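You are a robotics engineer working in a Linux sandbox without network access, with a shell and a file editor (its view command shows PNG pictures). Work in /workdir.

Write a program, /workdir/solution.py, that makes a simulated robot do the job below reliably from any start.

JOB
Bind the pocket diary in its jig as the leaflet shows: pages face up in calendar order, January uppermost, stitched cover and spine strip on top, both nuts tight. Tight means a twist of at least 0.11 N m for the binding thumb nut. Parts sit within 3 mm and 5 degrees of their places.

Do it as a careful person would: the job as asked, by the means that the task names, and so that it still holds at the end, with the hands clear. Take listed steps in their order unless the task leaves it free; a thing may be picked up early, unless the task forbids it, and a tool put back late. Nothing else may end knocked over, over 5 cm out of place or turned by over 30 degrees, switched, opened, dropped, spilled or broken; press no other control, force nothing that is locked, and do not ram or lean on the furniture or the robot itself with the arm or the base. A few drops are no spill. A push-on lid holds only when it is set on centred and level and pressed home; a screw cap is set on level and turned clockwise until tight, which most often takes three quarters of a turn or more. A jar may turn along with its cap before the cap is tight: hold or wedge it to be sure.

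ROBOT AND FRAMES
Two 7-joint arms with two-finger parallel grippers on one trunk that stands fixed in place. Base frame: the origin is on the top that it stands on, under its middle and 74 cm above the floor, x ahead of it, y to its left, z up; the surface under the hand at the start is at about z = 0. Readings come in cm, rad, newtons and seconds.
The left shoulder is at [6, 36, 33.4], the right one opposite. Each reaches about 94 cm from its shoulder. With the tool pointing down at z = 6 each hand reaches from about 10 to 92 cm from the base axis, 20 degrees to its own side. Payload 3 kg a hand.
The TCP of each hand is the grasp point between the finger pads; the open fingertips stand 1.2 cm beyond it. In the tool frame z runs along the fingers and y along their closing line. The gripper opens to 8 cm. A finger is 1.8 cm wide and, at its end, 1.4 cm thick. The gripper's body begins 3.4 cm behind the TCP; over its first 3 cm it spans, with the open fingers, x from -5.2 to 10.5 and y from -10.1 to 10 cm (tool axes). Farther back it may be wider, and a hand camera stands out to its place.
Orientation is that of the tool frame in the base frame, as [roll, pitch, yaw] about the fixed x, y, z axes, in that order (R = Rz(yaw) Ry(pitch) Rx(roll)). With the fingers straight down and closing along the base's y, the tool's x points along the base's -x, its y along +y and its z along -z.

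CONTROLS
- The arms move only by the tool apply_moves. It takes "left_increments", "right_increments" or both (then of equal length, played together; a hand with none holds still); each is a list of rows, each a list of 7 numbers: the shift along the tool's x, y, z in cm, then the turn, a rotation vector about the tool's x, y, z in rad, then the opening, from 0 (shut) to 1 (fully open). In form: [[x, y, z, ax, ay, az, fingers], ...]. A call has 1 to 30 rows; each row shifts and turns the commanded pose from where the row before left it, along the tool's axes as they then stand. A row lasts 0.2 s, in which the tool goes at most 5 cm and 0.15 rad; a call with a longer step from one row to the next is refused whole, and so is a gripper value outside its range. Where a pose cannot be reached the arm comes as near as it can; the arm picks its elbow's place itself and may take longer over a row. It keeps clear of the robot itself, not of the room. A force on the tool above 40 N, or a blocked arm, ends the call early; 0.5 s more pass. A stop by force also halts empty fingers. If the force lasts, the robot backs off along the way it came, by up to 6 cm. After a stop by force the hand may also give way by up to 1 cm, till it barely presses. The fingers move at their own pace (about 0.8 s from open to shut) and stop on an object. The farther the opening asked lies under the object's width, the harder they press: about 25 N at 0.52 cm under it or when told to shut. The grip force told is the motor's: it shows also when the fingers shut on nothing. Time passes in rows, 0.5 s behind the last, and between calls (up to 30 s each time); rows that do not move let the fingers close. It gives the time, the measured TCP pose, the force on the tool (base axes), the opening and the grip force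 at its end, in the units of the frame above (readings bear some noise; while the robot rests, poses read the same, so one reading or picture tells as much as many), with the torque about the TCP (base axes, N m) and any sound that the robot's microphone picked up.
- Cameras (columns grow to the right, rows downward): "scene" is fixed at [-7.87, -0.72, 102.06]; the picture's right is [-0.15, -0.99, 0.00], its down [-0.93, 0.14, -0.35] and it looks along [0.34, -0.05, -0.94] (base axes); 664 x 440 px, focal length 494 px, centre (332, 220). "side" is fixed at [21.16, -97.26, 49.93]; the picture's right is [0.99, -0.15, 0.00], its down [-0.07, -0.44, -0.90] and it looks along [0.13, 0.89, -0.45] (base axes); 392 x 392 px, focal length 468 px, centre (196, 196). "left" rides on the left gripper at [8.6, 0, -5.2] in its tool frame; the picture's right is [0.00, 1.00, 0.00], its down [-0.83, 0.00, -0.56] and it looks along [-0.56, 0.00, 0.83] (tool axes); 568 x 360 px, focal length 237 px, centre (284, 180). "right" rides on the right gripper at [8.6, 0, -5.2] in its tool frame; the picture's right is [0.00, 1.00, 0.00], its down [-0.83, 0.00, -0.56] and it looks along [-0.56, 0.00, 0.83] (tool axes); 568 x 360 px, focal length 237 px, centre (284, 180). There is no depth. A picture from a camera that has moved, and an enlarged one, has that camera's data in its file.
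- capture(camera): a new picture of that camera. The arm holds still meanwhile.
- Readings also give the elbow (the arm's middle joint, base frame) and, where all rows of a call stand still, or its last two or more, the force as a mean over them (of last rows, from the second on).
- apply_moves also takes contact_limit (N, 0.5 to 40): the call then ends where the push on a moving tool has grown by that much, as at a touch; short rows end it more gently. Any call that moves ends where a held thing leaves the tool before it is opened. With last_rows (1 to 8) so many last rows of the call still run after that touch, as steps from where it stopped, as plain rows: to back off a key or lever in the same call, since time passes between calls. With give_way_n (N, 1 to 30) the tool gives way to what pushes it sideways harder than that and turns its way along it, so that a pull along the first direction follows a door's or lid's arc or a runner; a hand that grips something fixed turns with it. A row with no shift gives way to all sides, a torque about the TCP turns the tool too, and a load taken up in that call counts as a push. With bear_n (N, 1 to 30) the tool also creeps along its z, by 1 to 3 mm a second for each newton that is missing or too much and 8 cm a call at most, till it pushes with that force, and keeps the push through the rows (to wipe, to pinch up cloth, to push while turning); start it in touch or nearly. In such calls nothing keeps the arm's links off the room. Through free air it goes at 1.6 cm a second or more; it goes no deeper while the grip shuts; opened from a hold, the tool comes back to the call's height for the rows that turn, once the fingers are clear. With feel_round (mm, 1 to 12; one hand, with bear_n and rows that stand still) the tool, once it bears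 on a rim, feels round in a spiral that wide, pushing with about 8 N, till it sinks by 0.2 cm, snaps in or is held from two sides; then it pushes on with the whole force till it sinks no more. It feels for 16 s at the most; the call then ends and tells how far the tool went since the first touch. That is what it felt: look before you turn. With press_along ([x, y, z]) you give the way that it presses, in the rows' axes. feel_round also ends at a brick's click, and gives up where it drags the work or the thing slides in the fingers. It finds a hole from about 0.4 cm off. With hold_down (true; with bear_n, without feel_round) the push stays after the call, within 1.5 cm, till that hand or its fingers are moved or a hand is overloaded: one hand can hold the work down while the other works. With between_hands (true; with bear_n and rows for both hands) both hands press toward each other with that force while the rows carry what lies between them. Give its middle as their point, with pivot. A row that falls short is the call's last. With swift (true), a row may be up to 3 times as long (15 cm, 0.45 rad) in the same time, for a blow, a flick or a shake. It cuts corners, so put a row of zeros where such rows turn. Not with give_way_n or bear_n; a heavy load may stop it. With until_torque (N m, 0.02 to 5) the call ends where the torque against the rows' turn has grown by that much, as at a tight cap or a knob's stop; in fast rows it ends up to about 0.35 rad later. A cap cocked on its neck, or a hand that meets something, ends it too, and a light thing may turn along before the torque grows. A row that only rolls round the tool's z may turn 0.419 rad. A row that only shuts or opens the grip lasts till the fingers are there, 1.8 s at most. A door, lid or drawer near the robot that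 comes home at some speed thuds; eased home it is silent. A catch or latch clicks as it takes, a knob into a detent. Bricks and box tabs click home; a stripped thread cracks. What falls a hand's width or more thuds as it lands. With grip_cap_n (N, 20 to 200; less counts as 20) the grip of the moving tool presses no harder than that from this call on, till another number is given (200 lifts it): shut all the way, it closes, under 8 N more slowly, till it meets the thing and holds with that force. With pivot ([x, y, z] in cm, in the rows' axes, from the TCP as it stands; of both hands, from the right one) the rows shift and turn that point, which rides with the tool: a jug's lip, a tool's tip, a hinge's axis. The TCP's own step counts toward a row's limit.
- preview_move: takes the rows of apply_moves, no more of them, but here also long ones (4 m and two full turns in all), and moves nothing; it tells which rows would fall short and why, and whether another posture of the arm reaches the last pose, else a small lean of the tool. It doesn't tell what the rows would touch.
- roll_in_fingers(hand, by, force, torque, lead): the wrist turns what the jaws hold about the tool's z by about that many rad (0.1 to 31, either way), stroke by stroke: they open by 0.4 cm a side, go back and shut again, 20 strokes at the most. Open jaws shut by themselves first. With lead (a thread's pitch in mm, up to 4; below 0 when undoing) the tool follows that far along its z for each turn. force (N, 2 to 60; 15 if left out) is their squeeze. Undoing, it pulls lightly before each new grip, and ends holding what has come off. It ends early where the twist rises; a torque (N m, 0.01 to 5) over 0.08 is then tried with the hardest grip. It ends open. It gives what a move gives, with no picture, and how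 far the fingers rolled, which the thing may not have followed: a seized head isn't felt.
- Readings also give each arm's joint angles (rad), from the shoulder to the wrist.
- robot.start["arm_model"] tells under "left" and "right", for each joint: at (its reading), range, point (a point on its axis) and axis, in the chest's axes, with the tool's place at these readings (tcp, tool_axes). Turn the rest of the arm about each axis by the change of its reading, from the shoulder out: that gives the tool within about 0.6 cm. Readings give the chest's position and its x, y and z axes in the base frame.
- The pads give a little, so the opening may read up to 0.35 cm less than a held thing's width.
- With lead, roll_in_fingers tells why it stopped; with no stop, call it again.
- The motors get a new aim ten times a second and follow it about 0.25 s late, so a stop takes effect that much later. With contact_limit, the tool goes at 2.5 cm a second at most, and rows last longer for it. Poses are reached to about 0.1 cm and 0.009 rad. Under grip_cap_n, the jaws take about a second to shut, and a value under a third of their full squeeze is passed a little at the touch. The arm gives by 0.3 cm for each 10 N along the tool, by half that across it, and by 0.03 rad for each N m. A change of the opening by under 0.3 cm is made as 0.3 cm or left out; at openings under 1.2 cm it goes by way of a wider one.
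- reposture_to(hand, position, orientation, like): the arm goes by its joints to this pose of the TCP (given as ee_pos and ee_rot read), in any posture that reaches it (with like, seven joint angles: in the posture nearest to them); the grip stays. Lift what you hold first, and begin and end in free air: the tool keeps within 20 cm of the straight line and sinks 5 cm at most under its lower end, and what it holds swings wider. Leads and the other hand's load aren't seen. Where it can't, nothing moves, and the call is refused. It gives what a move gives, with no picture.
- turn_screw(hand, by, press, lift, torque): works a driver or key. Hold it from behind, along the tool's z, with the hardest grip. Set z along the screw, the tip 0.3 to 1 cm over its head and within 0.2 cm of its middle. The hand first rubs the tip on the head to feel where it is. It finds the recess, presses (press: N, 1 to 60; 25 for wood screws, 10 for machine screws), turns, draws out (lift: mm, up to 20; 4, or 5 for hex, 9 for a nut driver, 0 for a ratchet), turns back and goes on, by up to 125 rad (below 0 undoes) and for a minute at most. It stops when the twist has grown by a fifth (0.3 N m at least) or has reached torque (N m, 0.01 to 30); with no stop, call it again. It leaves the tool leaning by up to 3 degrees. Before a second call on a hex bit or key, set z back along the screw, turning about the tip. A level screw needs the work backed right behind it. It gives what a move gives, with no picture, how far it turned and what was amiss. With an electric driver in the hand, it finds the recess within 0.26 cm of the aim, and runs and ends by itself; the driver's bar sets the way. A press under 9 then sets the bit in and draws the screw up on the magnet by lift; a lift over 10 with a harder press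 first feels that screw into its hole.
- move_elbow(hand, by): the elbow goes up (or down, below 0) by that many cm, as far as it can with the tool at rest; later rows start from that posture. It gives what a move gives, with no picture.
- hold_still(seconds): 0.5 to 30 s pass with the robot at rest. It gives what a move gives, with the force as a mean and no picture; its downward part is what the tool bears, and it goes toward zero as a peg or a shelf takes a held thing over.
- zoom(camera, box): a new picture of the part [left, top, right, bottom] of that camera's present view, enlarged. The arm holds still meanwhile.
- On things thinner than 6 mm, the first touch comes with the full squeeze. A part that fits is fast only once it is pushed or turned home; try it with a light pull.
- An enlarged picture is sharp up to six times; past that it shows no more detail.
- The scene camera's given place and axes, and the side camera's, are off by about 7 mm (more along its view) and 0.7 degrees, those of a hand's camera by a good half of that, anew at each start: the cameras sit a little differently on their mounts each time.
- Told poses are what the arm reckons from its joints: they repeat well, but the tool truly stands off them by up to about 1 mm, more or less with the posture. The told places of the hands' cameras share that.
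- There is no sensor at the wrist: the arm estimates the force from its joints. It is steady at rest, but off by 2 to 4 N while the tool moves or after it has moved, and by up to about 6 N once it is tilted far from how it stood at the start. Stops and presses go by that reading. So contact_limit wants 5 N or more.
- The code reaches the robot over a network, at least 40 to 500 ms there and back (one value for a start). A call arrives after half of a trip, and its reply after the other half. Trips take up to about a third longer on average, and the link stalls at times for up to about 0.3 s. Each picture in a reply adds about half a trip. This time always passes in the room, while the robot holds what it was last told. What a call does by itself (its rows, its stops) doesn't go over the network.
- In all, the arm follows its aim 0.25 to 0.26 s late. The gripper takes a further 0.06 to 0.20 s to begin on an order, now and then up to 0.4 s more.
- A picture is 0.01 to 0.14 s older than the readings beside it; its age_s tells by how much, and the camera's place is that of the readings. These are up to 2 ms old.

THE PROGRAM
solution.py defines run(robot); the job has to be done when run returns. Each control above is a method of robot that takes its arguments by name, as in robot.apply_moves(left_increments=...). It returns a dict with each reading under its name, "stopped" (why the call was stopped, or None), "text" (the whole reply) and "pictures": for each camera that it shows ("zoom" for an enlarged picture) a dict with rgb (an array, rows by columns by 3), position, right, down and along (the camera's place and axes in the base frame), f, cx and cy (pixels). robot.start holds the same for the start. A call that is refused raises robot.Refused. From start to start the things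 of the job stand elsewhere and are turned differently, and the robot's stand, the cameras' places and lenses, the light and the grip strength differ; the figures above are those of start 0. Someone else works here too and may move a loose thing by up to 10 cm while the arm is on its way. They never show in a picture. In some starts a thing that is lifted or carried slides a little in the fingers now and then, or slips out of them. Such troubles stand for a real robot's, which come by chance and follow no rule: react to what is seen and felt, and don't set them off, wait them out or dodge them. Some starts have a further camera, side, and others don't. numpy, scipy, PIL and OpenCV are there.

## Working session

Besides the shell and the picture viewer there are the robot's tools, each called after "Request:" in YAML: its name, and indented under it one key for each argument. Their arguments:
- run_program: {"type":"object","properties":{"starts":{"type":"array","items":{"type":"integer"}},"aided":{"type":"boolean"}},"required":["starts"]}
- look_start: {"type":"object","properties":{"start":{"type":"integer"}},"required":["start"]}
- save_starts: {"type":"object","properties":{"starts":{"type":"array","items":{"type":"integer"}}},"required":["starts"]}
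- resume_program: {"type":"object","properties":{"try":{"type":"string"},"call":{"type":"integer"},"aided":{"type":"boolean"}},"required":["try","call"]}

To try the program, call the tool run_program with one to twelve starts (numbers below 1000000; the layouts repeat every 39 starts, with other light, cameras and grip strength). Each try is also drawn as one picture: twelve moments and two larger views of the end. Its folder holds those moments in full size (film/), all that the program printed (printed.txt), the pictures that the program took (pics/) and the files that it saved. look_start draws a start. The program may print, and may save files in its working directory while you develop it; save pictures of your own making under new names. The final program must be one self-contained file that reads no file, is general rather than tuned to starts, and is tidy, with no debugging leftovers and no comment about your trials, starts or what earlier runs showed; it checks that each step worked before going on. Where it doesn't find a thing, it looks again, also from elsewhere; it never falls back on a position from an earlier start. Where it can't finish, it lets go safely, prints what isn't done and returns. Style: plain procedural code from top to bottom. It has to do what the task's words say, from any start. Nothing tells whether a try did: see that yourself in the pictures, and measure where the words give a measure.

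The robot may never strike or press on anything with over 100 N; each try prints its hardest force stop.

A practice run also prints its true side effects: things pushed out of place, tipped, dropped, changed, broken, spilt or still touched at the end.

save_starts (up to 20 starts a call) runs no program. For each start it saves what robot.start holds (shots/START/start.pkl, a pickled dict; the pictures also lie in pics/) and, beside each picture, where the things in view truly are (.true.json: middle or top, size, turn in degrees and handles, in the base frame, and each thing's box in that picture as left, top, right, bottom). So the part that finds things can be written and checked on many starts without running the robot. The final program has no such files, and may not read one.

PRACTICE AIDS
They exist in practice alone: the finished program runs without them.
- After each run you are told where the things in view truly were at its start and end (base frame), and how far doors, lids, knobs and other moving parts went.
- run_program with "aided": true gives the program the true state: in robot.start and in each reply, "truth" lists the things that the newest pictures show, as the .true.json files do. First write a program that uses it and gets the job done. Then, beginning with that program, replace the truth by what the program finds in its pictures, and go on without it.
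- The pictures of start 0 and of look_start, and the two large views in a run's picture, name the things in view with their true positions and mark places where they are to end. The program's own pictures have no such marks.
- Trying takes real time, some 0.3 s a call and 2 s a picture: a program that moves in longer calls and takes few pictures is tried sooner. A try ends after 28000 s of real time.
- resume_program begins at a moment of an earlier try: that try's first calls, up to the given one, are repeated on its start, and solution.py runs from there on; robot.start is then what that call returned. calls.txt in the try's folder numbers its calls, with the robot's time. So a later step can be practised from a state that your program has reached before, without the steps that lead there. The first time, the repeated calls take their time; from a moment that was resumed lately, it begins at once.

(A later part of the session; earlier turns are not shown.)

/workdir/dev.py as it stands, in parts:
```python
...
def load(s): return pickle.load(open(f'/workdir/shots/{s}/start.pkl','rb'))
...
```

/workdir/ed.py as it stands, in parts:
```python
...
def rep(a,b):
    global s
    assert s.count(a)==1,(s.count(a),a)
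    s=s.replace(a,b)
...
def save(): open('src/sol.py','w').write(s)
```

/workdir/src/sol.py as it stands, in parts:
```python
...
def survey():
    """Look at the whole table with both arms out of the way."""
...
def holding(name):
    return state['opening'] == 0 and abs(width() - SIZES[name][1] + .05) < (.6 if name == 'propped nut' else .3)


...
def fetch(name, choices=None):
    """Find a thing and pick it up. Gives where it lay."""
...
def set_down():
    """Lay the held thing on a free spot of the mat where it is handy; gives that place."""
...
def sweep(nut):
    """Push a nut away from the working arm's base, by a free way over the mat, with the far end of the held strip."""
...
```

```bash
cd /workdir && sed -n 760,1100p src/sol.py; cat src/debug.py; cat mk.sh ed.py st.sh lg.sh
```

```text
    lay = fetch(name)
    for _ in range(10):
        if state['load'] != name:
            if state['direct'] and state['load'] != 'propped nut':
                state.update(load=name, held=inv(grip_on(name, 0, np.radians(53), 0)))
            set_down()
            lay = None
        elif state['direct'] and (name in ORDER or abs(lay[2, 3]) < .01 and abs(state['held'][2, 3] - 1.4) < .25):
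            return
        else:
            lay = pick(name, set_down())
        if lay is None:
            survey()
            lay = fetch(name)
    raise Trouble(f'the {name} could not be gripped well')


# ---------------------------------------------------------------- stacking

def see_jig(view):
    jig, share = refine([view], 'jig', state['jig'], (.15, .15, .1, 0, 0, .003), (10, 5, 3))
    return jig if share > .4 else state['jig']


def see_held(view, name):
    """Take the held part's pose in the tool's frame from a picture. Tells whether it is still there."""
    for reaches in [(10, 5, 3), (60, 40, 20, 10, 5, 3)]:
        pose, share = refine([view], name, view['tool'] @ state['held'], (1, .1, .5, .02, .2, .01), reaches)
        if share > .6 and holding(name):
            state['held'] = inv(view['tool']) @ pose
            return True
    return False


def line_up(name, rim, nudge):
    """Bring the held part over its place step by step, judging part and jig from the same picture each time."""
    for step, above in enumerate([1.2, .7, .4, .4, .4, .4, .4]):
        view = look()
        if not see_held(view, name):
            return False
        part = view['tool'] @ state['held']
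        hide(view, block(*np.add(SIZES[name], .2), -.1), part)
        target = level(goal_of(name, see_jig(view)), rim + above) @ shift(*nudge)
        if step > 2 and norm((carry(part, POSTS) - carry(target, POSTS))[:, :2], axis=1).max() < .06:
            break
        move(target @ inv(state['held']), step=.5)
    return True


def thread(name):
    """Lower the held part onto the posts, or the back cover into the jig, and let go once it is in."""
    rim = WALL_TOP if name == 'back cover' else POST_TIP
    goal = goal_of(name, state['jig'])
    if not travel(level(goal, LANE_HEIGHT - 1) @ inv(state['held'])):
        return
    for nudge in [(0, 0), (0, 0), (0, .1), (0, -.1), (.1, 0), (-.1, 0)]:
        if not line_up(name, rim, nudge):
            return
        start, held = tool(), state['held']
        tips = carry(start, finger_points(width()))[:, 2].min()
        drop = ((start @ held)[2, 3] - BED + .1) if name == 'back cover' else tips - goal[2, 3] - .15
        while drop > 0 and clearance(shift(z=-drop) @ start, width(), state['top']) < .25:
            drop -= .1
        move(shift(z=-drop) @ start, step=.25, contact_limit=7)
        seen = see_held(look(), name)
        now = tool() @ state['held']
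        if seen and carry(now, POSTS)[:, 2].max() < rim - .3 and lean(now) < .1 and apart(held, state['held']) < .4:
            break
        move(shift(z=1.5) @ start, step=1)
    else:
        raise_by(LANE_HEIGHT - tool()[2, 3])
        return
    fingers(SIZES[name][1] + 1.2)
    raise_by(LANE_HEIGHT - tool()[2, 3])


def is_seated(name):
    """Look whether a part lies in its place, and if so note anew where the posts stand."""
    over = frame([*state['jig'][:2, 3], LANE_HEIGHT], tool()[:3, :3])
    if apart(over, tool()) > 4:
        travel(over)
    view = look()
    jig = see_jig(view)
    goal = goal_of(name, jig)
    pose, share = refine([view], name, goal, (.15, .15, .3, .03, .03, .02), (10, 5, 3))
    if share < .5 or apart(pose, goal) > .3 or lean(pose) > .05:
        return False
    state['top'] = (goal - jig)[2, 3] + SIZES[name][2]
    posts, share = refine([view], 'posts', jig @ state['seat'], (.05, .05, 0, 0, 0, .005), (5, 3))
    if share > .4:
        state['seat'] = inv(jig) @ posts
    return True


def stack(name):
    for _ in range(6):
        take(name)
        thread(name)
        if holding(name):
            set_down()
        elif is_seated(name):
            return
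    raise Trouble(f'the {name} did not go into its place')


# ---------------------------------------------------------------- nuts

def over_post(post, height, turn):
    """The upright tool over a post, turned by this much from the middle of the wrist's range."""
    return shift(*post[:2, 3], height, rz=middle_yaw(state['hand'], post) + turn) @ DOWN


def nuts_near(place, within):
    """The loose nuts that the last survey shows about a place."""
    view = dict(state['survey'], clear=state['survey']['clear'].copy())
    poses = [search(view, 'nut', place, within) for _ in POSTS]
    return [pose for pose in poses if pose is not None]


def move_nuts_clear():
    """Take nuts that the finished diary would shut in to handier places."""
    for pose in nuts_near(state['jig'][:2, 3], 22):
        if not is_handy('nut', pose) and pick(*how_nut_rests(state['survey'], pose)) is not None:
            set_down()


def sweep(nut):
    """Push a nut away from the working arm's base, by a free way over the mat, with the far end of the held strip."""
    hand, name = state['hand'], state['load']
    tip = shift(rz=np.pi * (state['held'][2, 0] > 0)) @ shift(-SIZES[name][0] / 2)
    out = nut[:2, 3] - BASES[hand]
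    for skew, side in product([.2, 0], [1, -1]):
        way = shift(*nut[:2, 3], rz=np.arctan2(out[1], out[0]) - side * skew)
        poses = [way @ shift(x, side * y, z, ry=-.15) @ inv(state['held'] @ tip)
                 for x, y, z in [(2, -2.3, 4), (.5, -2.3, .3), (-1, -2.3, .3), (-1, 9, .3)]]
        free = clutter(carry(way, [[x, side * y, 0] for x in (-.7, .7) for y in range(2, 12)])).max() < .4
        if free and max(strain(hand, pose, width(), state['top']) for pose in poses) < 3 and reachable(*poses):
            if travel(poses[0]) and move(*poses[1:3], step=.3, contact_limit=7) and see_held(look(), name) \
                    and (tool() @ state['held'] @ tip)[2, 3] < .8:
                move(poses[3], step=.5, contact_limit=7)
            raise_by(4)
            return


def sweep_nuts_clear():
    """Use the spine strip to bring nuts into reach that lie too near an arm's base for any grip."""
    name = 'spine strip'
    for hand, _ in product(SIDE, range(3)):
        for nut in nuts_near(BASES[hand], 12)[:1]:
            survey()
            fetch(name, [(hand, yaw, np.radians(48), 2.3 * np.cos(yaw), False) for yaw in (0, np.pi)])
            sweep(nut)
            if holding(name):
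                set_down()
            survey()


def start_nut(post):
    """Feel the held nut onto a post's thread. Gives the post's pose, or None if the nut has slid or does not enter."""
    base = state['held'][:3, 3] * [1, 0, 1]
    if not travel(over_post(post, POST_TIP + 3, STROKE / 2)):
        return None
    view = look(zoom_on=carry(tool(), [0, 0, 1.8]))
    seen, share = refine([view], 'nut', view['tool'] @ state['held'], (.3, .3, 0, 0, 0, 0))
    if not holding('nut') or share < .2 or norm(seen[:3, 3] - carry(view['tool'], base)) > .4:
        return None
    hide(view, block(1.9, 1.9, 1.3, -.05), seen)
    post, _ = refine([view], 'post', post, (.1, .1, 0, 0, 0, 0), (10, 5, 3))
    still = {f"{state['hand']}_increments": [[0] * 7] * 12}
    for _ in range(2):
        for above in (.7, .35):
            move(shift(*carry(post, [0, 0, POST_TIP + above]) - carry(tool(), base)) @ tool(), step=.5)
        if not holding('nut'):
            return None
        call('apply_moves', **still, bear_n=5)
        least = .27
        if POST_TIP - carry(tool(), base)[2] < least:
            least = 0 if 'it sank' in call('apply_moves', **still, bear_n=5, feel_round=3)['text'] else .15
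        if least < POST_TIP - carry(tool(), base)[2] < .65:
            move(shift(*post[:2, 3] - carry(tool(), base)[:2]) @ tool(), step=.2)
            fingers(3)
            return post
    raise_by(LANE_HEIGHT - tool()[2, 3])
    return None


def roll_to(turn):
    """Turn the upright tool about its own axis till it stands this far from the middle of the wrist's range."""
    angle = stance(state['hand'], tool())[3] - middle_yaw(state['hand'], tool()) - turn
    count = int(abs(angle) / .4) + 1
    call('apply_moves', **{f"{state['hand']}_increments": [[0, 0, 0, 0, 0, angle / count, state['opening'] / 8]] * count})


def around_nut(post):
    """Bring the open fingers round the nut on a post, with the wrist wound back for a stroke."""
    roll_to(STROKE / 2)
    move(over_post(post, STACK_TOP + 1.42, STROKE / 2), step=.5)


def screw_down(post):
    """Run the nut down its post in long clockwise strokes. Tells whether the fingers found it every time."""
    for _ in range(10):
        around_nut(post)
        fingers(0)
        found = holding('nut')
        if found:
            roll_to(-STROKE / 2)
        fingers(3)
        if not found:
            break
    raise_by(LANE_HEIGHT - tool()[2, 3])
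    return found


def nut_is_down(post):
    goal = post @ shift(z=STACK_TOP)
    pose, share = refine([look(zoom_on=goal[:3, 3])], 'nut', goal, (.1, .1, .5, 0, 0, 0))
    return share > .25 and abs(pose[2, 3] - STACK_TOP) < .3


def fasten(index):
    """Screw a nut down on a post. Gives the hand that did it and the post's pose."""
    for _ in range(6):
        take('nut')
        post = start_nut(level(state['jig'] @ state['seat'] @ shift(*POSTS[index]), 0))
        if post is not None and screw_down(post):
            return state['hand'], post
        if holding('nut'):
            set_down()
        survey()
    raise Trouble('a nut did not go onto its post')


def tighten(hand, post):
    """Twist a nut with the hardest grip. Tells whether it is down and has withstood the twist asked for twice."""
    use(hand)
    state['opening'] = 3
    if not travel(over_post(post, LANE_HEIGHT, STROKE / 2)):
        return False
    withstood = 0
    for _ in range(6):
        around_nut(post)
        withstood += 'rose to the torque' in call('roll_in_fingers', hand=hand, by=3, force=60, torque=TIGHT, lead=.8)['text']
        fingers(3)
        if withstood == 2:
            break
    raise_by(LANE_HEIGHT - tool()[2, 3])
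    return withstood == 2 and nut_is_down(post)


# ---------------------------------------------------------------- the job

def withdraw():
    """Put down whatever is held and take the hand away."""
    if state['hand'] and state['load'] and holding(state['load']):
        try:
            set_down()
        except Trouble:
            raise_by(-tool()[2, 3], step=.5, contact_limit=5)
            fingers(open_width(state['load']))
    park()


def run(robot):
    state.update(robot=robot, reading=robot.start, hand=None, load=None, opening=8, mat={}, wide={}, seat=np.eye(4), top=BED,
                 mount=dict.fromkeys(['scene', *SIDE], np.eye(4)))
    try:
        set_up()
        stack(ORDER[0])
        move_nuts_clear()
        for name in ORDER[1:-1]:
            stack(name)
        sweep_nuts_clear()
        stack(ORDER[-1])
        survey()
        nuts = [fasten(index) for index in range(len(POSTS))]
        if not all([tighten(hand, post) for hand, post in reversed(nuts)]):
            raise Trouble('a nut is not known to be down and tight')
        print('The diary is bound and both nuts are tight.')
    except (Trouble, robot.Refused) as trouble:
        print(f'Not finished: {trouble}.')
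    try:
        withdraw()
    except (Trouble, robot.Refused) as trouble:
        print(f'The hand was not taken away: {trouble}.')


# ================= debugging wrapper (development only)
import time as _time, pickle as _pickle, traceback as _tb, inspect as _inspect
from PIL import Image as _Image
np.set_printoptions(precision=2, suppress=True, linewidth=200)
_D = dict(n=0, truth=[], t0=_time.time(), depth=0)
_LOG = open('log.txt', 'w')
def _p(*a):
    print(f"{state['reading']['clock']:.0f}s c{_D.get('calls',0)}", ' ' * _D['depth'], *a, flush=True, file=_LOG)
def _s(v):
    if isinstance(v, np.ndarray) and v.shape == (4, 4):
        w = v @ DOWN if v[2, 2] < 0 else v
        return f"[{v[0,3]:.2f} {v[1,3]:.2f} {v[2,3]:.2f} y{np.degrees(heading(w)):.1f} l{np.degrees(lean(v)):.1f}]"
    if isinstance(v, dict): return f"v{v.get('n')}"
    if isinstance(v, (tuple, list)): return '(' + ','.join(_s(x) for x in v) + ')'
    if isinstance(v, (float, np.floating)): return f'{v:.2f}'
    return str(v)
def _truth(name, pose):
    key = {'spine strip': 'spine strip', **dict.fromkeys(NUTS, 'thumb nut'), 'front cover': 'front cover'}.get(name, name)
    T = [t for t in _D['truth'] if key in t['name']]
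    if not T or pose is None: return ''
    t = min(T, key=lambda t: norm(np.array(t['centre'][:2]) - pose[:2, 3]))
    return f"T{t['centre'][:2]} z{t['foot_top_z'][0]} y{t['yaw']+90:.0f} l{t['tilt']}"
class _Robot:
    def __init__(self, r): self.r = r; self.start = r.start; self.Refused = r.Refused
    def __getattr__(self, k):
        def f(**a):
            _D['calls'] = _D.get('calls', 0) + 1
            t = _time.time()
            out = getattr(self.r, k)(**a)
            _D[k] = _D.get(k, 0) + 1; _D['t_'+k] = _D.get('t_'+k, 0.) + _time.time() - t
            if out.get('truth') is not None and k in ('capture', 'zoom'): _D['truth'] = out['truth']
            extra = [l for l in out['text'].split('\n') if l and not l.startswith(('stopped', 'left_', 'right_', 'chest', 'clock')) and 'joints allow' not in l and 'stops so far' not in l]
            if k in ('apply_moves', 'roll_in_fingers', 'reposture_to') and (out['stopped'] or extra):
                h = state['hand']; _p('   !', k, str(out['stopped'] or '').replace('the force on the tool changed by as much as was asked','touch')[:50], ' | '.join(extra)[:200], out[h + '_ee_pos'], 'F', out[h + '_force'], 'w', out[h + '_width'], 'q', out[h + '_joint angles'] if 'reach' in out['text'] or k != 'apply_moves' else '')
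            if 'bear_n' in a: _p('   bear', round(POST_TIP - out[state['hand'] + '_ee_pos'][2] + state['held'][2, 3], 2), out[state['hand'] + '_ee_pos'], out[state['hand'] + '_force'])
            if k == 'preview_move' and 'every row is in reach' not in out['text'] and VERBOSE > 1: _p('   preview', out['text'][:200].replace('\n', ' '))
            return out
        return f
VERBOSE = 1
def _wrap(name, before=False):
    f = globals()[name]
    def g(*a, **k):
        if before: _p(name, *[_s(x) for x in a])
        _D['depth'] += before
        try: out = f(*a, **k)
        finally: _D['depth'] -= before
        tr = ''
        if name in ('refine', 'spot', 'locate'): tr = _truth(a[1], out[0] if name == 'refine' else out)
        if name == 'refine' and not np.any(a[3]): _p(' share', _s(out[1]))
        elif name == 'refine': _p(' refine', _s(a[0]), a[1][:6], _s(out), 'd', (inv(a[2]) @ out[0])[:3, 3], tr)
        elif name == 'spot': _p(' spot', _s(a[0]), a[1][:6], _s(out), tr)
        elif name == 'choose_grip': _p(' grip', out[0][0], np.degrees(out[0][1:3]), out[0][3:], 'previews', _D.get('preview_move'))
        elif name == 'fingers': _p(' fingers', a[0], '->', width(), state['reading'][state['hand'] + '_gripper_force'], _s(tool()), 'q', np.array(state['reading'][state['hand'] + '_joint angles']))
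        elif name == 'calibrate': _p(' mount', state['mount'][a[0]][:3, 3], np.degrees(Rotation.from_matrix(state['mount'][a[0]][:3, :3]).as_rotvec()), _s(state['jig']), state['mat'][a[0]])
        elif name == 'fit':
            if len(a[3]) == 9: _p(' calib share', _s(out[1]), len(a[0]))
        else: _p('=', name, _s(out))
        return out
    globals()[name] = g
for _n in ('refine', 'spot', 'choose_grip', 'fingers', 'calibrate', 'fit', 'is_seated', 'close_on', 'nut_is_down', 'how_nut_rests'):
    _wrap(_n)
for _n in ('stack', 'pick', 'thread', 'set_down', 'fasten', 'start_nut', 'screw_down', 'survey', 'fetch', 'tighten', 'move_nuts_clear', 'sweep'):
    _wrap(_n, True)
_look = look
def look(*a, **k):
    v = _look(*a, **k); _D['n'] += 1; v['n'] = _D['n']
    d = {k: (x.astype(np.uint8) if k in ('rgb', 'clear') else x) for k, x in v.items()}
    d['jpg'] = cv2.imencode('.jpg', d.pop('rgb'), [1, 97, cv2.IMWRITE_JPEG_SAMPLING_FACTOR, cv2.IMWRITE_JPEG_SAMPLING_FACTOR_444])[1]; d['clear'] = cv2.imencode('.png', d['clear'])[1]
    d['truth'] = _D['truth']; _D.setdefault('views', {})[v['n']] = d
    return v
_run = run
def run(robot):
    try:
        _run(_Robot(robot))
    except Exception:
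        print(_tb.format_exc())
    _pickle.dump((_D.get('views'), {k: state.get(k) for k in ('mat', 'mount', 'jig', 'leaflet', 'seat', 'top')}), open('x_views.pkl', 'wb'))
    _p('real', round(_time.time() - _D['t0']), {k: round(v) for k, v in _D.items() if isinstance(v, (int, float))}, 'cpu', round(_time.process_time()))
#!/bin/sh
cat src/sol.py src/debug.py $1 > solution.py; python3 -c "import ast;ast.parse(open('solution.py').read())"
s=open('src/sol.py').read()
def rep(a,b):
    global s
    assert s.count(a)==1,(s.count(a),a)
    s=s.replace(a,b)
def cut(a,b,new):
    global s
    i=s.index(a); j=s.index(b,i) if b else len(s)
    s=s[:i]+new+s[j:]
def save(): open('src/sol.py','w').write(s)
#!/bin/sh
# st.sh RUN : one line of counts a start
for d in runs/$1_start*; do f=$d/log.txt; [ -f $f ] || f=$d/printed.txt
echo "${d#*_} left=$(grep -c 'left the tool' $f) pickNone=$(grep -c '= pick None' $f) picks=$(grep -c '= pick \[' $f) grips=$(grep -c ' grip ' $f) setdown=$(grep -c '= set_down' $f) unseated=$(grep -c 'is_seated False' $f) missed=$(grep -c 'close_on False' $f) nostart=$(grep -c 'start_nut None' $f) gone=$(grep -c 'screw_down False' $f) rif=$(grep -c roll_in_f $f) spiral=$(grep -c "first touch" $f) reach=$(grep -c 'out of reach' $f) surveys=$(grep -c '= survey' $f) | $(tail -2 $d/printed.txt | grep -v '^real' | tail -1 | cut -c1-70)"; done
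#!/bin/sh
# lg.sh RUN START FROM_REGEX N [GREP]
f=runs/$1_start$2/log.txt; [ -f $f ] || f=runs/$1_start$2/printed.txt
sed -n "/$3/,\$p" $f | grep -E "${5:-.}" | sed 's/ q \[.*//; s/apply_moves//; s/  */ /g; s/ l0\.0\]/]/g' | cut -c1-150 | head -$4
```

```bash
cd /workdir && python3 - <<'E'
exec(open('ed.py').read())
rep("""            survey()
            fetch(name, [(hand, yaw, np.radians(48), 2.3 * np.cos(yaw), False) for yaw in (0, np.pi)])
            sweep(nut)
            if holding(name):
                set_down()
            survey()
""","""            survey()
            try:
                fetch(name, [(hand, yaw, np.radians(tilt), 2.3 * np.cos(yaw), False) for yaw in (0, np.pi) for tilt in (48, 54)])
            except Trouble:
                survey()
                return
            sweep(nut)
            if holding(name):
                set_down()
            survey()
""")
save()
E
cat layouts.json | head -c 600; echo; ./lg.sh 048 45 'stack spine' 5; grep -n "no hand" runs/04[89]*/printed.txt runs/05*/printed.txt
```

```text
{"0": {"jig": [[31.9, -4.5], 0], "things": [["back cover", [37.4, 14.1, 4.1], -80.0], ["purple page block", [22.3, -26.4, 2.2], -89.0], ["orange page block", [22.2, 20.5, 2.2], -80.0], ["blue page block", [35.9, -17.2, 2.2], -89.0], ["yellow page block", [23.9, 11.6, 2.2], -80.0], ["green page block", [36.1, -26.2, 2.2], -89.0], ["pink page block", [35.8, 23.0, 2.2], -80.0], ["stitched front cover", [22.1, -17.4, 2.2], -89.0], ["spine strip", [37.3, -37.5, 1.8], -97.0], ["binding thumb nut", [47.4, -21.9, 0.6], -172.0], ["binding thumb nut", [38.3, -49.5, 0.6], -27.0]]}, "1": {"jig": [[30.6, -
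runs/048_start45/printed.txt:1:Not finished: no hand reaches the spine strip.
runs/048_start6/printed.txt:1:Not finished: no hand reaches the spine strip.
runs/048_start70/printed.txt:1:Not finished: no hand reaches the spine strip.
runs/049_start45/printed.txt:1:Not finished: no hand reaches the spine strip.
runs/051_start45/printed.txt:1:Not finished: no hand reaches the spine strip.
```

```bash
cd /workdir && python3 - <<'E'
exec(open('ed.py').read())
rep("""[(hand, yaw, np.radians(tilt), 2.3 * np.cos(yaw), False) for yaw in (0, np.pi) for tilt in (48, 54)])""","""[(hand, yaw, np.radians(48), 2.3 * np.cos(yaw), False) for yaw in (0, np.pi)])""")
save()
E
./mk.sh
```

```text
(no output)
```

Request:
run_program:
  starts: [70,45,6,53,82,59,31]
  aided: true

```text
start 70: the program ran to its end; ended at 865 s after 482 calls; force stops 0; side effects: none; picture: runs/053_start70/film.png
truly, at the start (base frame, cm): back cover middle [35.1, 11.8, 4.1], turned -80.0 degrees; purple page block middle [24.7, -27.1, 2.2], turned -88.0 degrees; orange page block middle [19.9, 18.4, 2.2], turned -80.0 degrees; blue page block middle [38.1, -17.5, 2.2], turned -88.0 degrees; yellow page block middle [21.5, 9.6, 2.2], turned -80.0 degrees; green page block middle [38.5, -26.5, 2.2], turned -88.0 degrees; pink page block middle [33.5, 20.8, 2.2], turned -80.0 degrees; stitched front cover middle [24.3, -18.2, 2.2], turned -88.0 degrees; spine strip middle [33.5, -42.5, 1.8], turned -91.0 degrees; binding thumb nut middle [11.1, -24.5, 0.6], turned -63.0 degrees; binding thumb nut middle [28.0, -34.1, 0.6], turned -18.0 degrees; leaflet middle [57.6, 1.9, 13.3], turned -92.0 degrees; gathering board middle [27.5, 15.1, 1.0], turned -80.0 degrees; gathering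 board middle [31.4, -22.4, 1.0], turned -88.0 degrees; strip rest middle [28.5, -42.4, 0.8], turned -91.0 degrees; cotton reel middle [67.6, -55.0, 2.8], turned -90.0 degrees
truly, at the end (base frame, cm): back cover middle [31.6, -5.0, 4.7], turned -90.0 degrees; purple page block middle [31.7, -4.9, 3.1], turned -90.0 degrees; orange page block middle [31.7, -5.0, 3.5], turned -90.0 degrees; blue page block middle [31.7, -5.0, 3.9], turned -90.0 degrees; yellow page block middle [31.7, -4.9, 4.3], turned -90.0 degrees; green page block middle [31.7, -4.9, 4.7], turned -90.0 degrees; pink page block middle [31.6, -4.9, 5.1], turned -90.0 degrees; stitched front cover middle [31.7, -5.0, 5.4], turned -90.0 degrees; spine strip middle [31.7, -3.1, 5.8], turned -90.0 degrees; binding thumb nut middle [28.3, -3.1, 6.6], turned -118.0 degrees; binding thumb nut middle [34.9, -3.1, 6.6], turned -27.0 degrees
The diary is bound and both nuts are tight.

start 45: the program ran to its end; ended at 895 s after 504 calls; force stops 0; side effects: none; picture: runs/053_start45/film.png
truly, at the start (base frame, cm): back cover middle [44.4, 14.8, 4.1], turned -87.0 degrees; purple page block middle [18.4, -23.0, 2.2], turned -91.0 degrees; orange page block middle [30.2, 23.2, 2.2], turned -87.0 degrees; blue page block middle [32.4, -14.2, 2.2], turned -91.0 degrees; yellow page block middle [30.6, 14.2, 2.2], turned -87.0 degrees; green page block middle [32.2, -23.2, 2.2], turned -91.0 degrees; pink page block middle [44.0, 23.9, 2.2], turned -87.0 degrees; stitched front cover middle [18.6, -14.0, 2.2], turned -91.0 degrees; spine strip middle [36.6, -33.0, 1.8], turned -90.0 degrees; binding thumb nut middle [16.9, -33.8, 0.6], turned -76.0 degrees; binding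 thumb nut middle [45.4, 0.9, 0.6], turned 28.0 degrees; leaflet middle [62.7, -5.0, 13.3], turned -89.0 degrees; gathering board middle [37.3, 19.0, 1.0], turned -87.0 degrees
truly, at the end (base frame, cm): back cover middle [31.6, 0.0, 4.7], turned -90.0 degrees; purple page block middle [31.6, 0.0, 3.1], turned -90.0 degrees; orange page block middle [31.6, 0.0, 3.5], turned -89.0 degrees; blue page block middle [31.6, 0.0, 3.9], turned -89.0 degrees; yellow page block middle [31.6, 0.0, 4.3], turned -89.0 degrees; green page block middle [31.6, 0.0, 4.7], turned -89.0 degrees; pink page block middle [31.6, 0.0, 5.1], turned -89.0 degrees; stitched front cover middle [31.6, -0.1, 5.4], turned -89.0 degrees; spine strip middle [31.6, 1.8, 5.8], turned -90.0 degrees; binding thumb nut middle [34.9, 1.9, 6.6], turned 108.0 degrees; binding thumb nut middle [28.3, 1.9, 6.6], turned 38.0 degrees
The diary is bound and both nuts are tight.

start 6: the program ran to its end; ended at 1105 s after 498 calls; force stops 0; side effects: none; picture: runs/053_start6/film.png
truly, at the start (base frame, cm): back cover middle [44.4, 14.8, 4.1], turned -87.0 degrees; purple page block middle [18.4, -23.0, 2.2], turned -91.0 degrees; orange page block middle [30.2, 23.2, 2.2], turned -87.0 degrees; blue page block middle [32.4, -14.2, 2.2], turned -91.0 degrees; yellow page block middle [30.6, 14.2, 2.2], turned -87.0 degrees; green page block middle [32.2, -23.2, 2.2], turned -91.0 degrees; pink page block middle [44.0, 23.9, 2.2], turned -87.0 degrees; stitched front cover middle [18.6, -14.0, 2.2], turned -91.0 degrees; spine strip middle [36.6, -33.0, 1.8], turned -90.0 degrees; binding thumb nut middle [16.9, -33.8, 0.6], turned -76.0 degrees; binding thumb nut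 middle [45.4, 0.9, 0.6], turned 28.0 degrees; leaflet middle [62.7, -5.0, 13.3], turned -89.0 degrees; gathering board middle [37.3, 19.0, 1.0], turned -87.0 degrees; cotton reel middle [67.6, -50.0, 2.8], turned -90.0 degrees
truly, at the end (base frame, cm): back cover middle [31.6, 0.0, 4.7], turned -90.0 degrees; purple page block middle [31.7, 0.0, 3.1], turned -89.0 degrees; orange page block middle [31.6, 0.0, 3.5], turned -89.0 degrees; blue page block middle [31.6, 0.0, 3.9], turned -89.0 degrees; yellow page block middle [31.6, 0.0, 4.3], turned -89.0 degrees; green page block middle [31.6, 0.0, 4.7], turned -89.0 degrees; pink page block middle [31.7, 0.0, 5.1], turned -89.0 degrees; stitched front cover middle [31.7, 0.0, 5.4], turned -90.0 degrees; spine strip middle [31.6, 1.9, 5.8], turned -90.0 degrees; binding thumb nut middle [34.9, 1.9, 6.6], turned 107.0 degrees; binding thumb nut middle [28.3, 1.9, 6.6], turned 45.0 degrees
The diary is bound and both nuts are tight.

start 53: the program ran to its end; ended at 16 s after 8 calls; force stops 6, the hardest at 60 N; side effects: hw diary leaflet is still touched; picture: runs/053_start53/film.png
truly, at the start (base frame, cm): back cover middle [24.9, 15.0, 4.1], turned -83.0 degrees; purple page block middle [23.1, -23.0, 2.2], turned -88.0 degrees; orange page block middle [10.1, 22.3, 2.2], turned -83.0 degrees; blue page block middle [36.7, -13.6, 2.2], turned -88.0 degrees; yellow page block middle [11.2, 13.3, 2.2], turned -83.0 degrees; green page block middle [36.9, -22.6, 2.2], turned -88.0 degrees; pink page block middle [23.7, 24.0, 2.2], turned -83.0 degrees; stitched front cover middle [22.9, -14.1, 2.2], turned -88.0 degrees; spine strip middle [32.9, -33.4, 1.8], turned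 -83.0 degrees; binding thumb nut middle [8.7, -19.7, 0.6], turned 39.0 degrees; binding thumb nut middle [11.2, -24.1, 0.6], turned 80.0 degrees; leaflet middle [58.2, -10.3, 13.3], turned -91.0 degrees; cotton reel middle [62.6, -50.0, 2.8], turned -90.0 degrees; gathering board middle [29.9, -18.4, 1.0], turned -88.0 degrees
truly, at the end (base frame, cm): back cover middle [24.9, 15.0, 4.1], turned -83.0 degrees; purple page block middle [21.7, -22.7, 2.2], turned -90.0 degrees; orange page block middle [10.1, 22.3, 2.2], turned -83.0 degrees; blue page block middle [35.4, -13.7, 2.2], turned -90.0 degrees; yellow page block middle [11.2, 13.3, 2.2], turned -83.0 degrees; green page block middle [35.5, -22.7, 2.2], turned -90.0 degrees; pink page block middle [23.7, 24.0, 2.2], turned -83.0 degrees; stitched front cover middle [21.7, -13.8, 2.2], turned -90.0 degrees; spine strip middle [32.9, -33.4, 1.8], turned -83.0 degrees; binding thumb nut middle [8.7, -19.7, 0.6], turned 39.0 degrees; binding thumb nut middle [11.2, -24.1, 0.6], turned 80.0 degrees; leaflet middle [43.7, -25.6, 16.2], turned -89.0 degrees; strip rest middle [27.9, -34.0, 0.8], turned -83.0 degrees; gathering board middle [28.5, -18.3, 1.0], turned -90.0 degrees
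Not finished: the right arm was stopped.
The hand was not taken away: the right arm was stopped.

start 82: the program ran to its end; ended at 890 s after 460 calls; force stops 0; side effects: none; picture: runs/053_start82/film.png
truly, at the start (base frame, cm): back cover middle [34.5, 20.6, 4.1], turned -73.0 degrees; purple page block middle [28.2, -17.2, 2.2], turned -82.0 degrees; orange page block middle [18.6, 25.3, 2.2], turned -73.0 degrees; blue page block middle [40.6, -6.3, 2.2], turned -82.0 degrees; yellow page block middle [21.2, 16.6, 2.2], turned -73.0 degrees; green page block middle [41.8, -15.2, 2.2], turned -82.0 degrees; pink page block middle [31.8, 29.3, 2.2], turned -73.0 degrees; stitched front cover middle [26.9, -8.3, 2.2], turned -82.0 degrees; spine strip middle [36.7, -29.4, 1.8], turned -97.0 degrees; binding thumb nut middle [19.4, 3.8, 0.6], turned -41.0 degrees; binding thumb nut middle [9.4, -23.1, 0.6], turned -8.0 degrees; leaflet middle [66.0, 1.9, 13.3], turned -91.0 degrees; gathering board middle [34.4, -11.8, 1.0], turned -82.0 degrees; gathering board middle [26.5, 22.9, 1.0], turned -73.0 degrees
truly, at the end (base frame, cm): back cover middle [31.6, 5.0, 4.7], turned -90.0 degrees; purple page block middle [31.6, 5.0, 3.1], turned -91.0 degrees; orange page block middle [31.6, 5.0, 3.5], turned -91.0 degrees; blue page block middle [31.6, 5.0, 3.9], turned -91.0 degrees; yellow page block middle [31.6, 5.0, 4.3], turned -90.0 degrees; green page block middle [31.7, 5.0, 4.7], turned -91.0 degrees; pink page block middle [31.6, 5.0, 5.1], turned -91.0 degrees; stitched front cover middle [31.7, 4.9, 5.4], turned -91.0 degrees; spine strip middle [31.7, 6.8, 5.8], turned -90.0 degrees; binding thumb nut middle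 [28.3, 6.9, 6.6], turned -43.0 degrees; binding thumb nut middle [34.9, 6.9, 6.6], turned 1.0 degrees
The diary is bound and both nuts are tight.

start 59: the program ran to its end; ended at 734 s after 469 calls; force stops 0; side effects: none; picture: runs/053_start59/film.png
truly, at the start (base frame, cm): back cover middle [39.7, 19.2, 4.1], turned -82.0 degrees; purple page block middle [20.5, -14.7, 2.2], turned -105.0 degrees; orange page block middle [24.8, 26.2, 2.2], turned -82.0 degrees; blue page block middle [36.1, -9.5, 2.2], turned -105.0 degrees; yellow page block middle [26.0, 17.3, 2.2], turned -82.0 degrees; green page block middle [33.8, -18.2, 2.2], turned -105.0 degrees; pink page block middle [38.4, 28.1, 2.2], turned -82.0 degrees; stitched front cover middle [22.8, -6.0, 2.2], turned -105.0 degrees; spine strip middle [36.6, -28.0, 1.8], turned -90.0 degrees; binding thumb nut middle [47.0, -32.7, 0.6], turned -107.0 degrees; binding thumb nut middle [6.2, -22.6, 0.6], turned 12.0 degrees; leaflet middle [62.9, 16.5, 13.3], turned -82.0 degrees; gathering board middle [32.2, 22.6, 1.0], turned -82.0 degrees; gathering board middle [28.3, -12.1, 1.0], turned -105.0 degrees; strip rest middle [31.6, -28.0, 0.8], turned -90.0 degrees
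truly, at the end (base frame, cm): back cover middle [31.6, 5.0, 4.7], turned -90.0 degrees; purple page block middle [31.6, 5.0, 3.1], turned -90.0 degrees; orange page block middle [31.6, 5.0, 3.5], turned -90.0 degrees; blue page block middle [31.6, 5.0, 3.9], turned -90.0 degrees; yellow page block middle [31.6, 5.0, 4.3], turned -90.0 degrees; green page block middle [31.6, 5.0, 4.7], turned -90.0 degrees; pink page block middle [31.7, 5.0, 5.1], turned -90.0 degrees; stitched front cover middle [31.6, 5.0, 5.4], turned -90.0 degrees; spine strip middle [31.6, 6.9, 5.8], turned -90.0 degrees; binding thumb nut middle [28.3, 6.9, 6.6], turned 75.0 degrees; binding thumb nut middle [34.9, 6.9, 6.6], turned -3.0 degrees
The diary is bound and both nuts are tight.

start 31: the program ran to its end; ended at 911 s after 494 calls; force stops 0; side effects: none; picture: runs/053_start31/film.png
truly, at the start (base frame, cm): back cover middle [35.1, 11.8, 4.1], turned -80.0 degrees; purple page block middle [24.7, -27.1, 2.2], turned -88.0 degrees; orange page block middle [19.9, 18.4, 2.2], turned -80.0 degrees; blue page block middle [38.1, -17.5, 2.2], turned -88.0 degrees; yellow page block middle [21.5, 9.6, 2.2], turned -80.0 degrees; green page block middle [38.5, -26.5, 2.2], turned -88.0 degrees; pink page block middle [33.5, 20.8, 2.2], turned -80.0 degrees; stitched front cover middle [24.3, -18.2, 2.2], turned -88.0 degrees; spine strip middle [33.5, -42.5, 1.8], turned -91.0 degrees; binding thumb nut middle [11.1, -24.5, 0.6], turned -63.0 degrees; binding thumb nut middle [28.0, -34.1, 0.6], turned -18.0 degrees; leaflet middle [57.6, 1.9, 13.3], turned -92.0 degrees; cotton reel middle [67.6, -55.0, 2.8], turned -90.0 degrees; cotton reel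 middle [62.6, -62.0, 2.8], turned -90.0 degrees; gathering board middle [31.4, -22.4, 1.0], turned -88.0 degrees; strip rest middle [28.5, -42.4, 0.8], turned -91.0 degrees
truly, at the end (base frame, cm): back cover middle [31.6, -5.0, 4.7], turned -90.0 degrees; purple page block middle [31.6, -5.0, 3.1], turned -90.0 degrees; orange page block middle [31.6, -5.0, 3.5], turned -90.0 degrees; blue page block middle [31.6, -4.9, 3.9], turned -90.0 degrees; yellow page block middle [31.6, -5.0, 4.3], turned -90.0 degrees; green page block middle [31.6, -5.0, 4.7], turned -90.0 degrees; pink page block middle [31.6, -5.0, 5.1], turned -90.0 degrees; stitched front cover middle [31.6, -5.0, 5.4], turned -90.0 degrees; spine strip middle [31.6, -3.1, 5.8], turned -90.0 degrees; binding thumb nut middle [28.3, -3.1, 6.6], turned -55.0 degrees; binding thumb nut middle [34.9, -3.1, 6.6], turned -21.0 degrees
The diary is bound and both nuts are tight.
```

```bash
cd /workdir && cat runs/053_start53/log.txt | cut -c1-330; cat runs/053_start53/calls.txt | cut -c1-300; ./st.sh 053
```

```text
0s c1     ! apply_moves  head pan, tilt: [-0.07, 1.112] [39.98, 36.06, 20.01] F [-0.6, -0.6, 0.2] w 8.0 q 
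2s c2     ! reposture_to  head pan, tilt: [-0.07, 1.112] [5.02, 85.99, 35.03] F [0.9, 0.0, 0.6] w 8.0 q [0.703, 0.227, -2.34, 2.196, 0.185, 1.11, -0.185]
7s c3     ! apply_moves stopped in row 10 (right hand): the force on the t head pan, tilt: [-0.07, 1.112] [41.23, -19.64, 26.88] F [0.1, -0.1, 1.7] w 8.0 q 
10s c4     ! apply_moves stopped in row 2 (right hand): the force on the to head pan, tilt: [-0.07, 1.112] [41.61, -19.66, 26.9] F [0.6, 0.9, 2.7] w 8.0 q 
11s c5     ! reposture_to stopped (right hand): the force on the tool passed head pan, tilt: [-0.07, 1.112] [42.35, -22.56, 26.92] F [-0.5, 0.8, 5.6] w 8.0 q [0.218, -0.429, 0.143, 2.69, 0.063, 0.843, 0.293]
12s c6     ! apply_moves stopped in row 4 (right hand): the force on the to head pan, tilt: [-0.07, 1.112] [41.14, -25.77, 26.73] F [-0.8, 1.5, 4.1] w 8.0 q 
14s c7     ! apply_moves stopped in row 2 (right hand): the force on the to head pan, tilt: [-0.07, 1.112] [41.36, -25.71, 26.77] F [-0.5, 1.9, 4.8] w 8.0 q 
15s c8     ! reposture_to stopped (right hand): the force on the tool passed head pan, tilt: [-0.07, 1.112] [41.78, -27.35, 26.72] F [-1.0, 1.3, 5.3] w 8.0 q [0.131, -0.506, 0.117, 2.768, 0.058, 0.82, 0.175]
16s c8  real 35 {'n': 0, 't0': 1798158936, 'depth': 0, 'calls': 8, 'apply_moves': 5, 't_apply_moves': 26, 'reposture_to': 3, 't_reposture_to': 9} cpu 1
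1 2.5 s apply_moves
2 7.2 s reposture_to
3 9.8 s apply_moves
4 10.9 s apply_moves
5 12.2 s reposture_to
6 13.7 s apply_moves
7 14.8 s apply_moves
8 16.1 s reposture_to
start31 left=0 pickNone=0 picks=13 grips=13 setdown=2 unseated=0 missed=0 nostart=0 gone=0 rif=5 spiral=0 reach=0 surveys=4 | The diary is bound and both nuts are tight.
start45 left=0 pickNone=0 picks=13 grips=13 setdown=2 unseated=0 missed=0 nostart=0 gone=0 rif=5 spiral=0 reach=0 surveys=4 | The diary is bound and both nuts are tight.
start53 left=0 pickNone=0 picks=0 grips=0 setdown=0 unseated=0 missed=0 nostart=0 gone=0 rif=0 spiral=0 reach=0 surveys=0 | The hand was not taken away: the right arm was stopped.
start59 left=0 pickNone=0 picks=12 grips=12 setdown=1 unseated=0 missed=0 nostart=0 gone=0 rif=5 spiral=0 reach=0 surveys=2 | The diary is bound and both nuts are tight.
start6 left=0 pickNone=0 picks=13 grips=13 setdown=2 unseated=0 missed=0 nostart=0 gone=0 rif=5 spiral=0 reach=0 surveys=4 | The diary is bound and both nuts are tight.
start70 left=0 pickNone=0 picks=13 grips=14 setdown=2 unseated=0 missed=0 nostart=0 gone=0 rif=5 spiral=0 reach=0 surveys=4 | The diary is bound and both nuts are tight.
start82 left=0 pickNone=0 picks=12 grips=13 setdown=1 unseated=0 missed=0 nostart=0 gone=0 rif=5 spiral=0 reach=0 surveys=2 | The diary is bound and both nuts are tight.
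```

View /workdir/runs/053_start53/film.png

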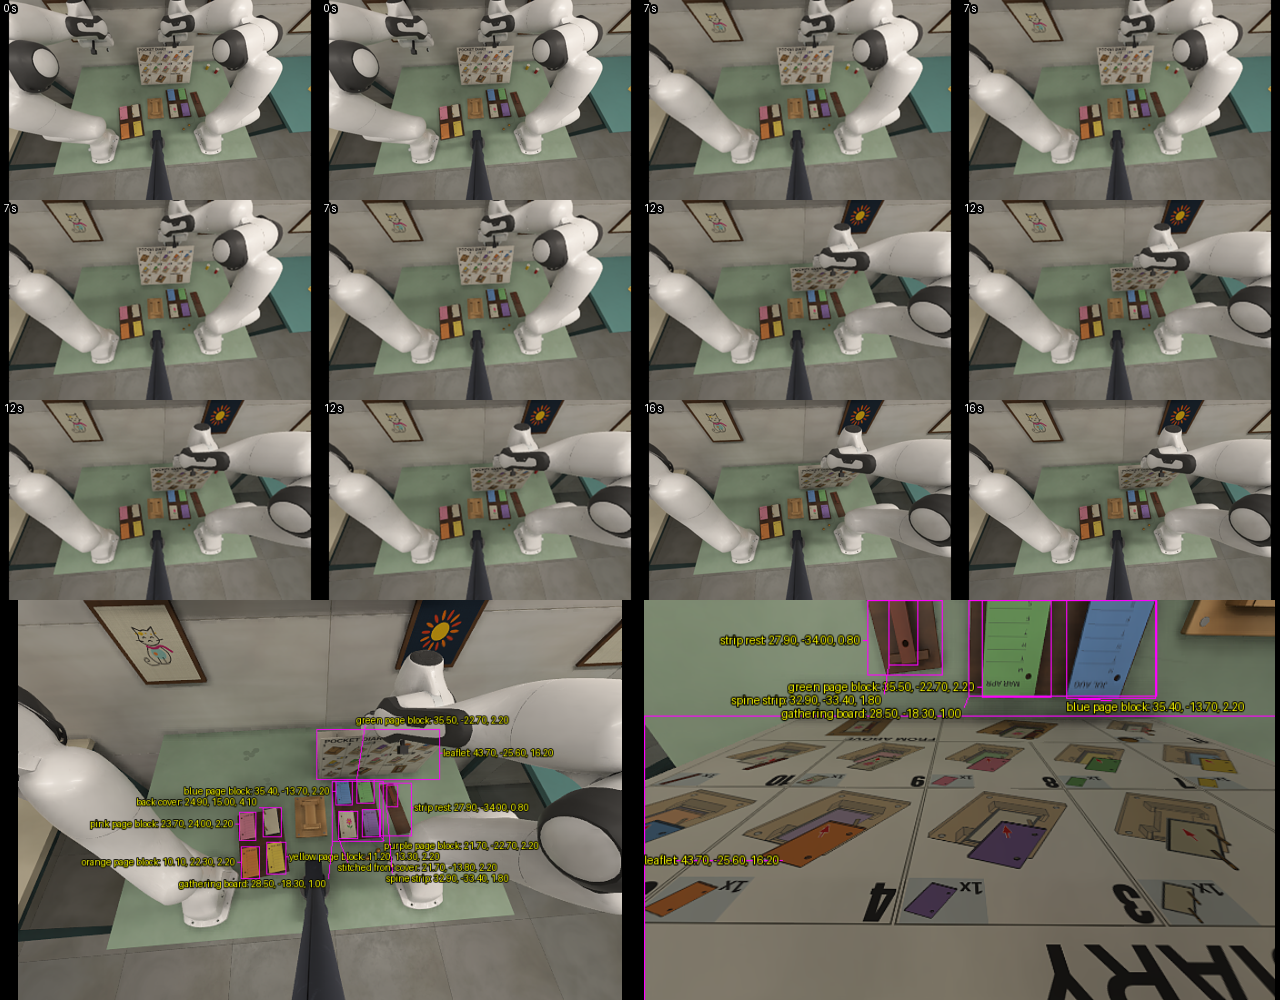

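```bash
cd /workdir && python3 - <<'E'
import pickle,glob,json,numpy as np
for s in range(40):
    d=pickle.load(open(f'shots/{s}/start.pkl','rb'))
    T=json.load(open(glob.glob(f'shots/{s}/pics/*scene.true.json')[0]))
    T=T if isinstance(T,list) else T.get('things',T)
    L=[t for t in T if 'leaflet' in t['name']]
    print(s,d['left_ee_pos'],d['right_ee_pos'],np.round(d['left_ee_rot'],1),np.round(d['right_ee_rot'],1), L[0]['centre'] if L else None, L[0].get('foot_top_z') if L else None)
E
ls runs/053_start53 runs/053_start53/pics
```

```text
0 [53.55, 19.98, 33.31] [50.28, -33.08, 27.7] [-3.1  0.  -3.1] [-3.1  0.   3.1] [63.0, -0.4, 13.3] [0.0, 26.5]
1 [53.37, 0.46, 35.37] [47.08, -34.25, 30.37] [-3.1 -0.   3.1] [3.1 0.  3.1] [60.0, -27.7, 13.3] [0.0, 26.5]
2 [65.05, 19.86, 29.88] [47.43, -32.83, 28.05] [-3.1  0.   3.1] [3.1 0.  3.1] [64.7, -14.1, 13.3] [0.0, 26.5]
3 [41.53, 50.08, 35.61] [57.65, -1.18, 28.34] [ 3.1 -0.   3.1] [3.1 0.  3.1] [64.0, 12.5, 13.3] [0.0, 26.5]
4 [54.26, 37.32, 33.28] [67.47, -11.2, 29.93] [-3.1  0.  -3.1] [3.1 0.  3.1] [66.0, 1.9, 13.3] [0.0, 26.5]
5 [47.9, 47.94, 34.02] [62.36, -7.9, 30.42] [-3.1  0.  -3.1] [ 3.1  0.  -3.1] [63.5, -5.8, 13.3] [0.0, 26.5]
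6 [54.23, 40.45, 33.89] [63.1, -14.94, 28.15] [-3.1  0.   3.1] [-3.1  0.   3.1] [62.7, -5.0, 13.3] [0.0, 26.5]
7 [49.61, 45.29, 29.13] [55.09, -9.92, 26.97] [-3.1 -0.  -3.1] [-3.1  0.  -3.1] [62.3, -1.8, 13.3] [0.0, 26.5]
8 [50.37, 40.74, 30.29] [54.33, -14.96, 31.61] [ 3.1  0.  -3.1] [ 3.1  0.  -3.1] [60.3, 14.1, 13.3] [0.0, 26.5]
9 [47.95, 33.93, 30.43] [51.23, -10.62, 35.53] [3.1 0.  3.1] [-3.1  0.  -3.1] [59.5, 3.0, 13.3] [0.0, 26.5]
10 [55.62, 33.68, 28.36] [57.97, -14.27, 26.61] [-3.1  0.   3.1] [-3.1  0.   3.1] [61.9, -7.5, 13.3] [0.0, 26.5]
11 [51.33, 43.32, 28.56] [64.83, -8.78, 25.19] [ 3.1 -0.  -3.1] [3.1 0.  3.1] [63.1, 12.0, 13.3] [0.0, 26.5]
12 [50.09, 44.71, 30.16] [52.41, -13.06, 31.84] [ 3.1  0.  -3.1] [-3.1  0.  -3.1] [62.7, 4.1, 13.3] [0.0, 26.5]
13 [50.2, 26.27, 25.38] [66.5, -20.67, 34.61] [-3.1  0.   3.1] [-3.1  0.   3.1] [64.3, -8.3, 13.3] [0.0, 26.5]
14 [54.06, 31.74, 33.33] [52.52, -19.58, 26.62] [ 3.1  0.  -3.1] [-3.1  0.   3.1] [58.2, -10.3, 13.3] [0.0, 26.5]
15 [45.99, 50.63, 35.58] [48.5, 1.08, 29.84] [3.1 0.  3.1] [3.1 0.  3.1] [62.1, -5.2, 13.3] [0.0, 26.5]
16 [47.66, 45.28, 27.49] [48.52, 1.96, 27.55] [ 3.1 -0.  -3.1] [3.1 0.  3.1] [61.6, 2.3, 13.3] [0.0, 26.5]
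17 [63.05, 21.88, 27.65] [57.31, -26.11, 30.79] [-3.1  0.   3.1] [3.1 0.  3.1] [61.7, -1.0, 13.3] [0.0, 26.5]
18 [48.14, 40.72, 29.89] [63.73, -0.47, 24.78] [-3.1  0.  -3.1] [-3.1  0.   3.1] [61.8, 21.0, 13.3] [0.0, 26.5]
19 [51.09, 43.61, 25.57] [58.52, -4.78, 32.06] [ 3.1  0.  -3.1] [ 3.1  0.  -3.1] [65.4, 8.5, 13.3] [0.0, 26.5]
20 [45.74, 33.1, 34.58] [57.21, -15.33, 26.01] [-3.1  0.  -3.1] [-3.1  0.  -3.1] [62.9, 16.5, 13.3] [0.0, 26.5]
21 [56.25, 7.87, 30.1] [49.25, -29.97, 25.1] [-3.1 -0.  -3.1] [-3.1  0.  -3.1] [59.6, -2.3, 13.3] [0.0, 26.5]
22 [63.95, 12.52, 27.1] [53.34, -30.38, 27.34] [-3.1  0.  -3.1] [-3.1  0.   3.1] [64.6, 1.2, 13.3] [0.0, 26.5]
23 [46.48, 32.22, 33.02] [64.98, -16.66, 35.59] [ 3.1  0.  -3.1] [-3.1  0.   3.1] [57.7, 3.6, 13.3] [0.0, 26.5]
24 [62.73, 29.41, 26.19] [65.11, -24.64, 26.52] [-3.1  0.   3.1] [3.1 0.  3.1] [63.3, 1.2, 13.3] [0.0, 26.5]
25 [48.83, 31.82, 33.26] [53.68, -6.77, 28.21] [-3.1  0.   3.1] [3.1 0.  3.1] [62.0, -3.7, 13.3] [0.0, 26.5]
26 [59.99, 26.6, 28.27] [51.7, -20.47, 26.69] [3.1 0.  3.1] [3.1 0.  3.1] [61.1, 3.5, 13.3] [0.0, 26.5]
27 [37.72, 57.54, 28.79] [55.56, 6.76, 33.78] [-3.1  0.   3.1] [3.1 0.  3.1] [64.9, 14.1, 13.3] [0.0, 26.5]
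28 [48.52, -1.43, 35.03] [19.2, -75.84, 27.2] [ 3.1  0.  -3.1] [3.1 0.  3.1] [63.5, -30.6, 13.3] [0.0, 26.5]
29 [59.47, -8.37, 27.06] [6.88, -77.95, 32.14] [-3.1  0.   3.1] [-3.1  0.  -3.1] [61.1, -30.1, 13.3] [0.0, 26.5]
30 [66.95, 15.51, 29.88] [55.6, -31.34, 26.75] [3.1 0.  3.1] [ 3.1 -0.   3.1] [63.8, -7.5, 13.3] [0.0, 26.5]
31 [65.1, 20.67, 34.02] [55.96, -34.04, 26.55] [ 3.1  0.  -3.1] [ 3.1  0.  -3.1] [57.6, 1.9, 13.3] [0.0, 26.5]
32 [48.85, 46.12, 28.88] [57.54, 2.81, 34.77] [-3.1  0.  -3.1] [-3.1  0.   3.1] [61.4, 14.3, 13.3] [0.0, 26.5]
33 [51.98, -9.98, 29.56] [19.25, -75.83, 27.75] [-3.1 -0.  -3.1] [-3.1  0.   3.1] [58.2, -27.3, 13.3] [0.0, 26.5]
34 [55.35, 33.4, 28.04] [64.09, -11.47, 33.06] [ 3.1 -0.   3.1] [-3.1  0.   3.1] [58.0, 2.6, 13.3] [0.0, 26.5]
35 [56.32, 13.23, 30.09] [53.43, -39.47, 29.68] [-3.1  0.  -3.1] [ 3.1  0.  -3.1] [58.7, 5.3, 13.3] [0.0, 26.5]
36 [51.85, 33.74, 35.21] [55.31, -8.65, 30.31] [-3.1  0.   3.1] [-3.1  0.   3.1] [65.7, 2.7, 13.3] [0.0, 26.5]
37 [52.64, 35.63, 26.61] [62.85, -15.8, 25.24] [3.1 0.  3.1] [-3.1  0.   3.1] [62.6, 6.6, 13.3] [0.0, 26.5]
38 [46.02, 36.09, 34.58] [65.54, -13.5, 32.62] [ 3.1  0.  -3.1] [-3.1  0.  -3.1] [58.0, -2.4, 13.3] [0.0, 26.5]
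39 [50.31, 14.76, 32.82] [56.55, -25.39, 34.26] [-3.1  0.  -3.1] [ 3.1 -0.   3.1] [63.0, -0.4, 13.3] [0.0, 26.5]
runs/053_start53:
calls.txt
film
film.png
log.txt
pics
printed.txt
solution.py
x_views.pkl

runs/053_start53/pics:
000_left.json
000_left.png
000_right.json
000_right.png
000_scene.json
000_scene.png
000_side.json
000_side.png
```

Request:
save_starts:
  starts: [53]

```text
shots/53: start.pkl, pics/000_scene.true.json, pics/000_right.true.json, pics/000_left.true.json, pics/000_side.true.json
```

```bash
cd /workdir && python3 - <<'E'
import pickle,json
d=pickle.load(open('shots/53/start.pkl','rb'))
print(d['left_ee_pos'],d['right_ee_pos'],d['right_joint angles'])
print([t for t in json.load(open('shots/53/pics/000_scene.true.json')) if 'leaflet' in t['name']])
E
```

```text
[59.67, 34.05, 29.51] [65.59, -15.13, 26.62] [0.251, 0.311, 0.094, 1.827, -0.033, 1.004, 0.36]Traceback (most recent call last):
  File "<stdin>", line 4, in <module>
TypeError: string indices must be integers, not 'str'
```

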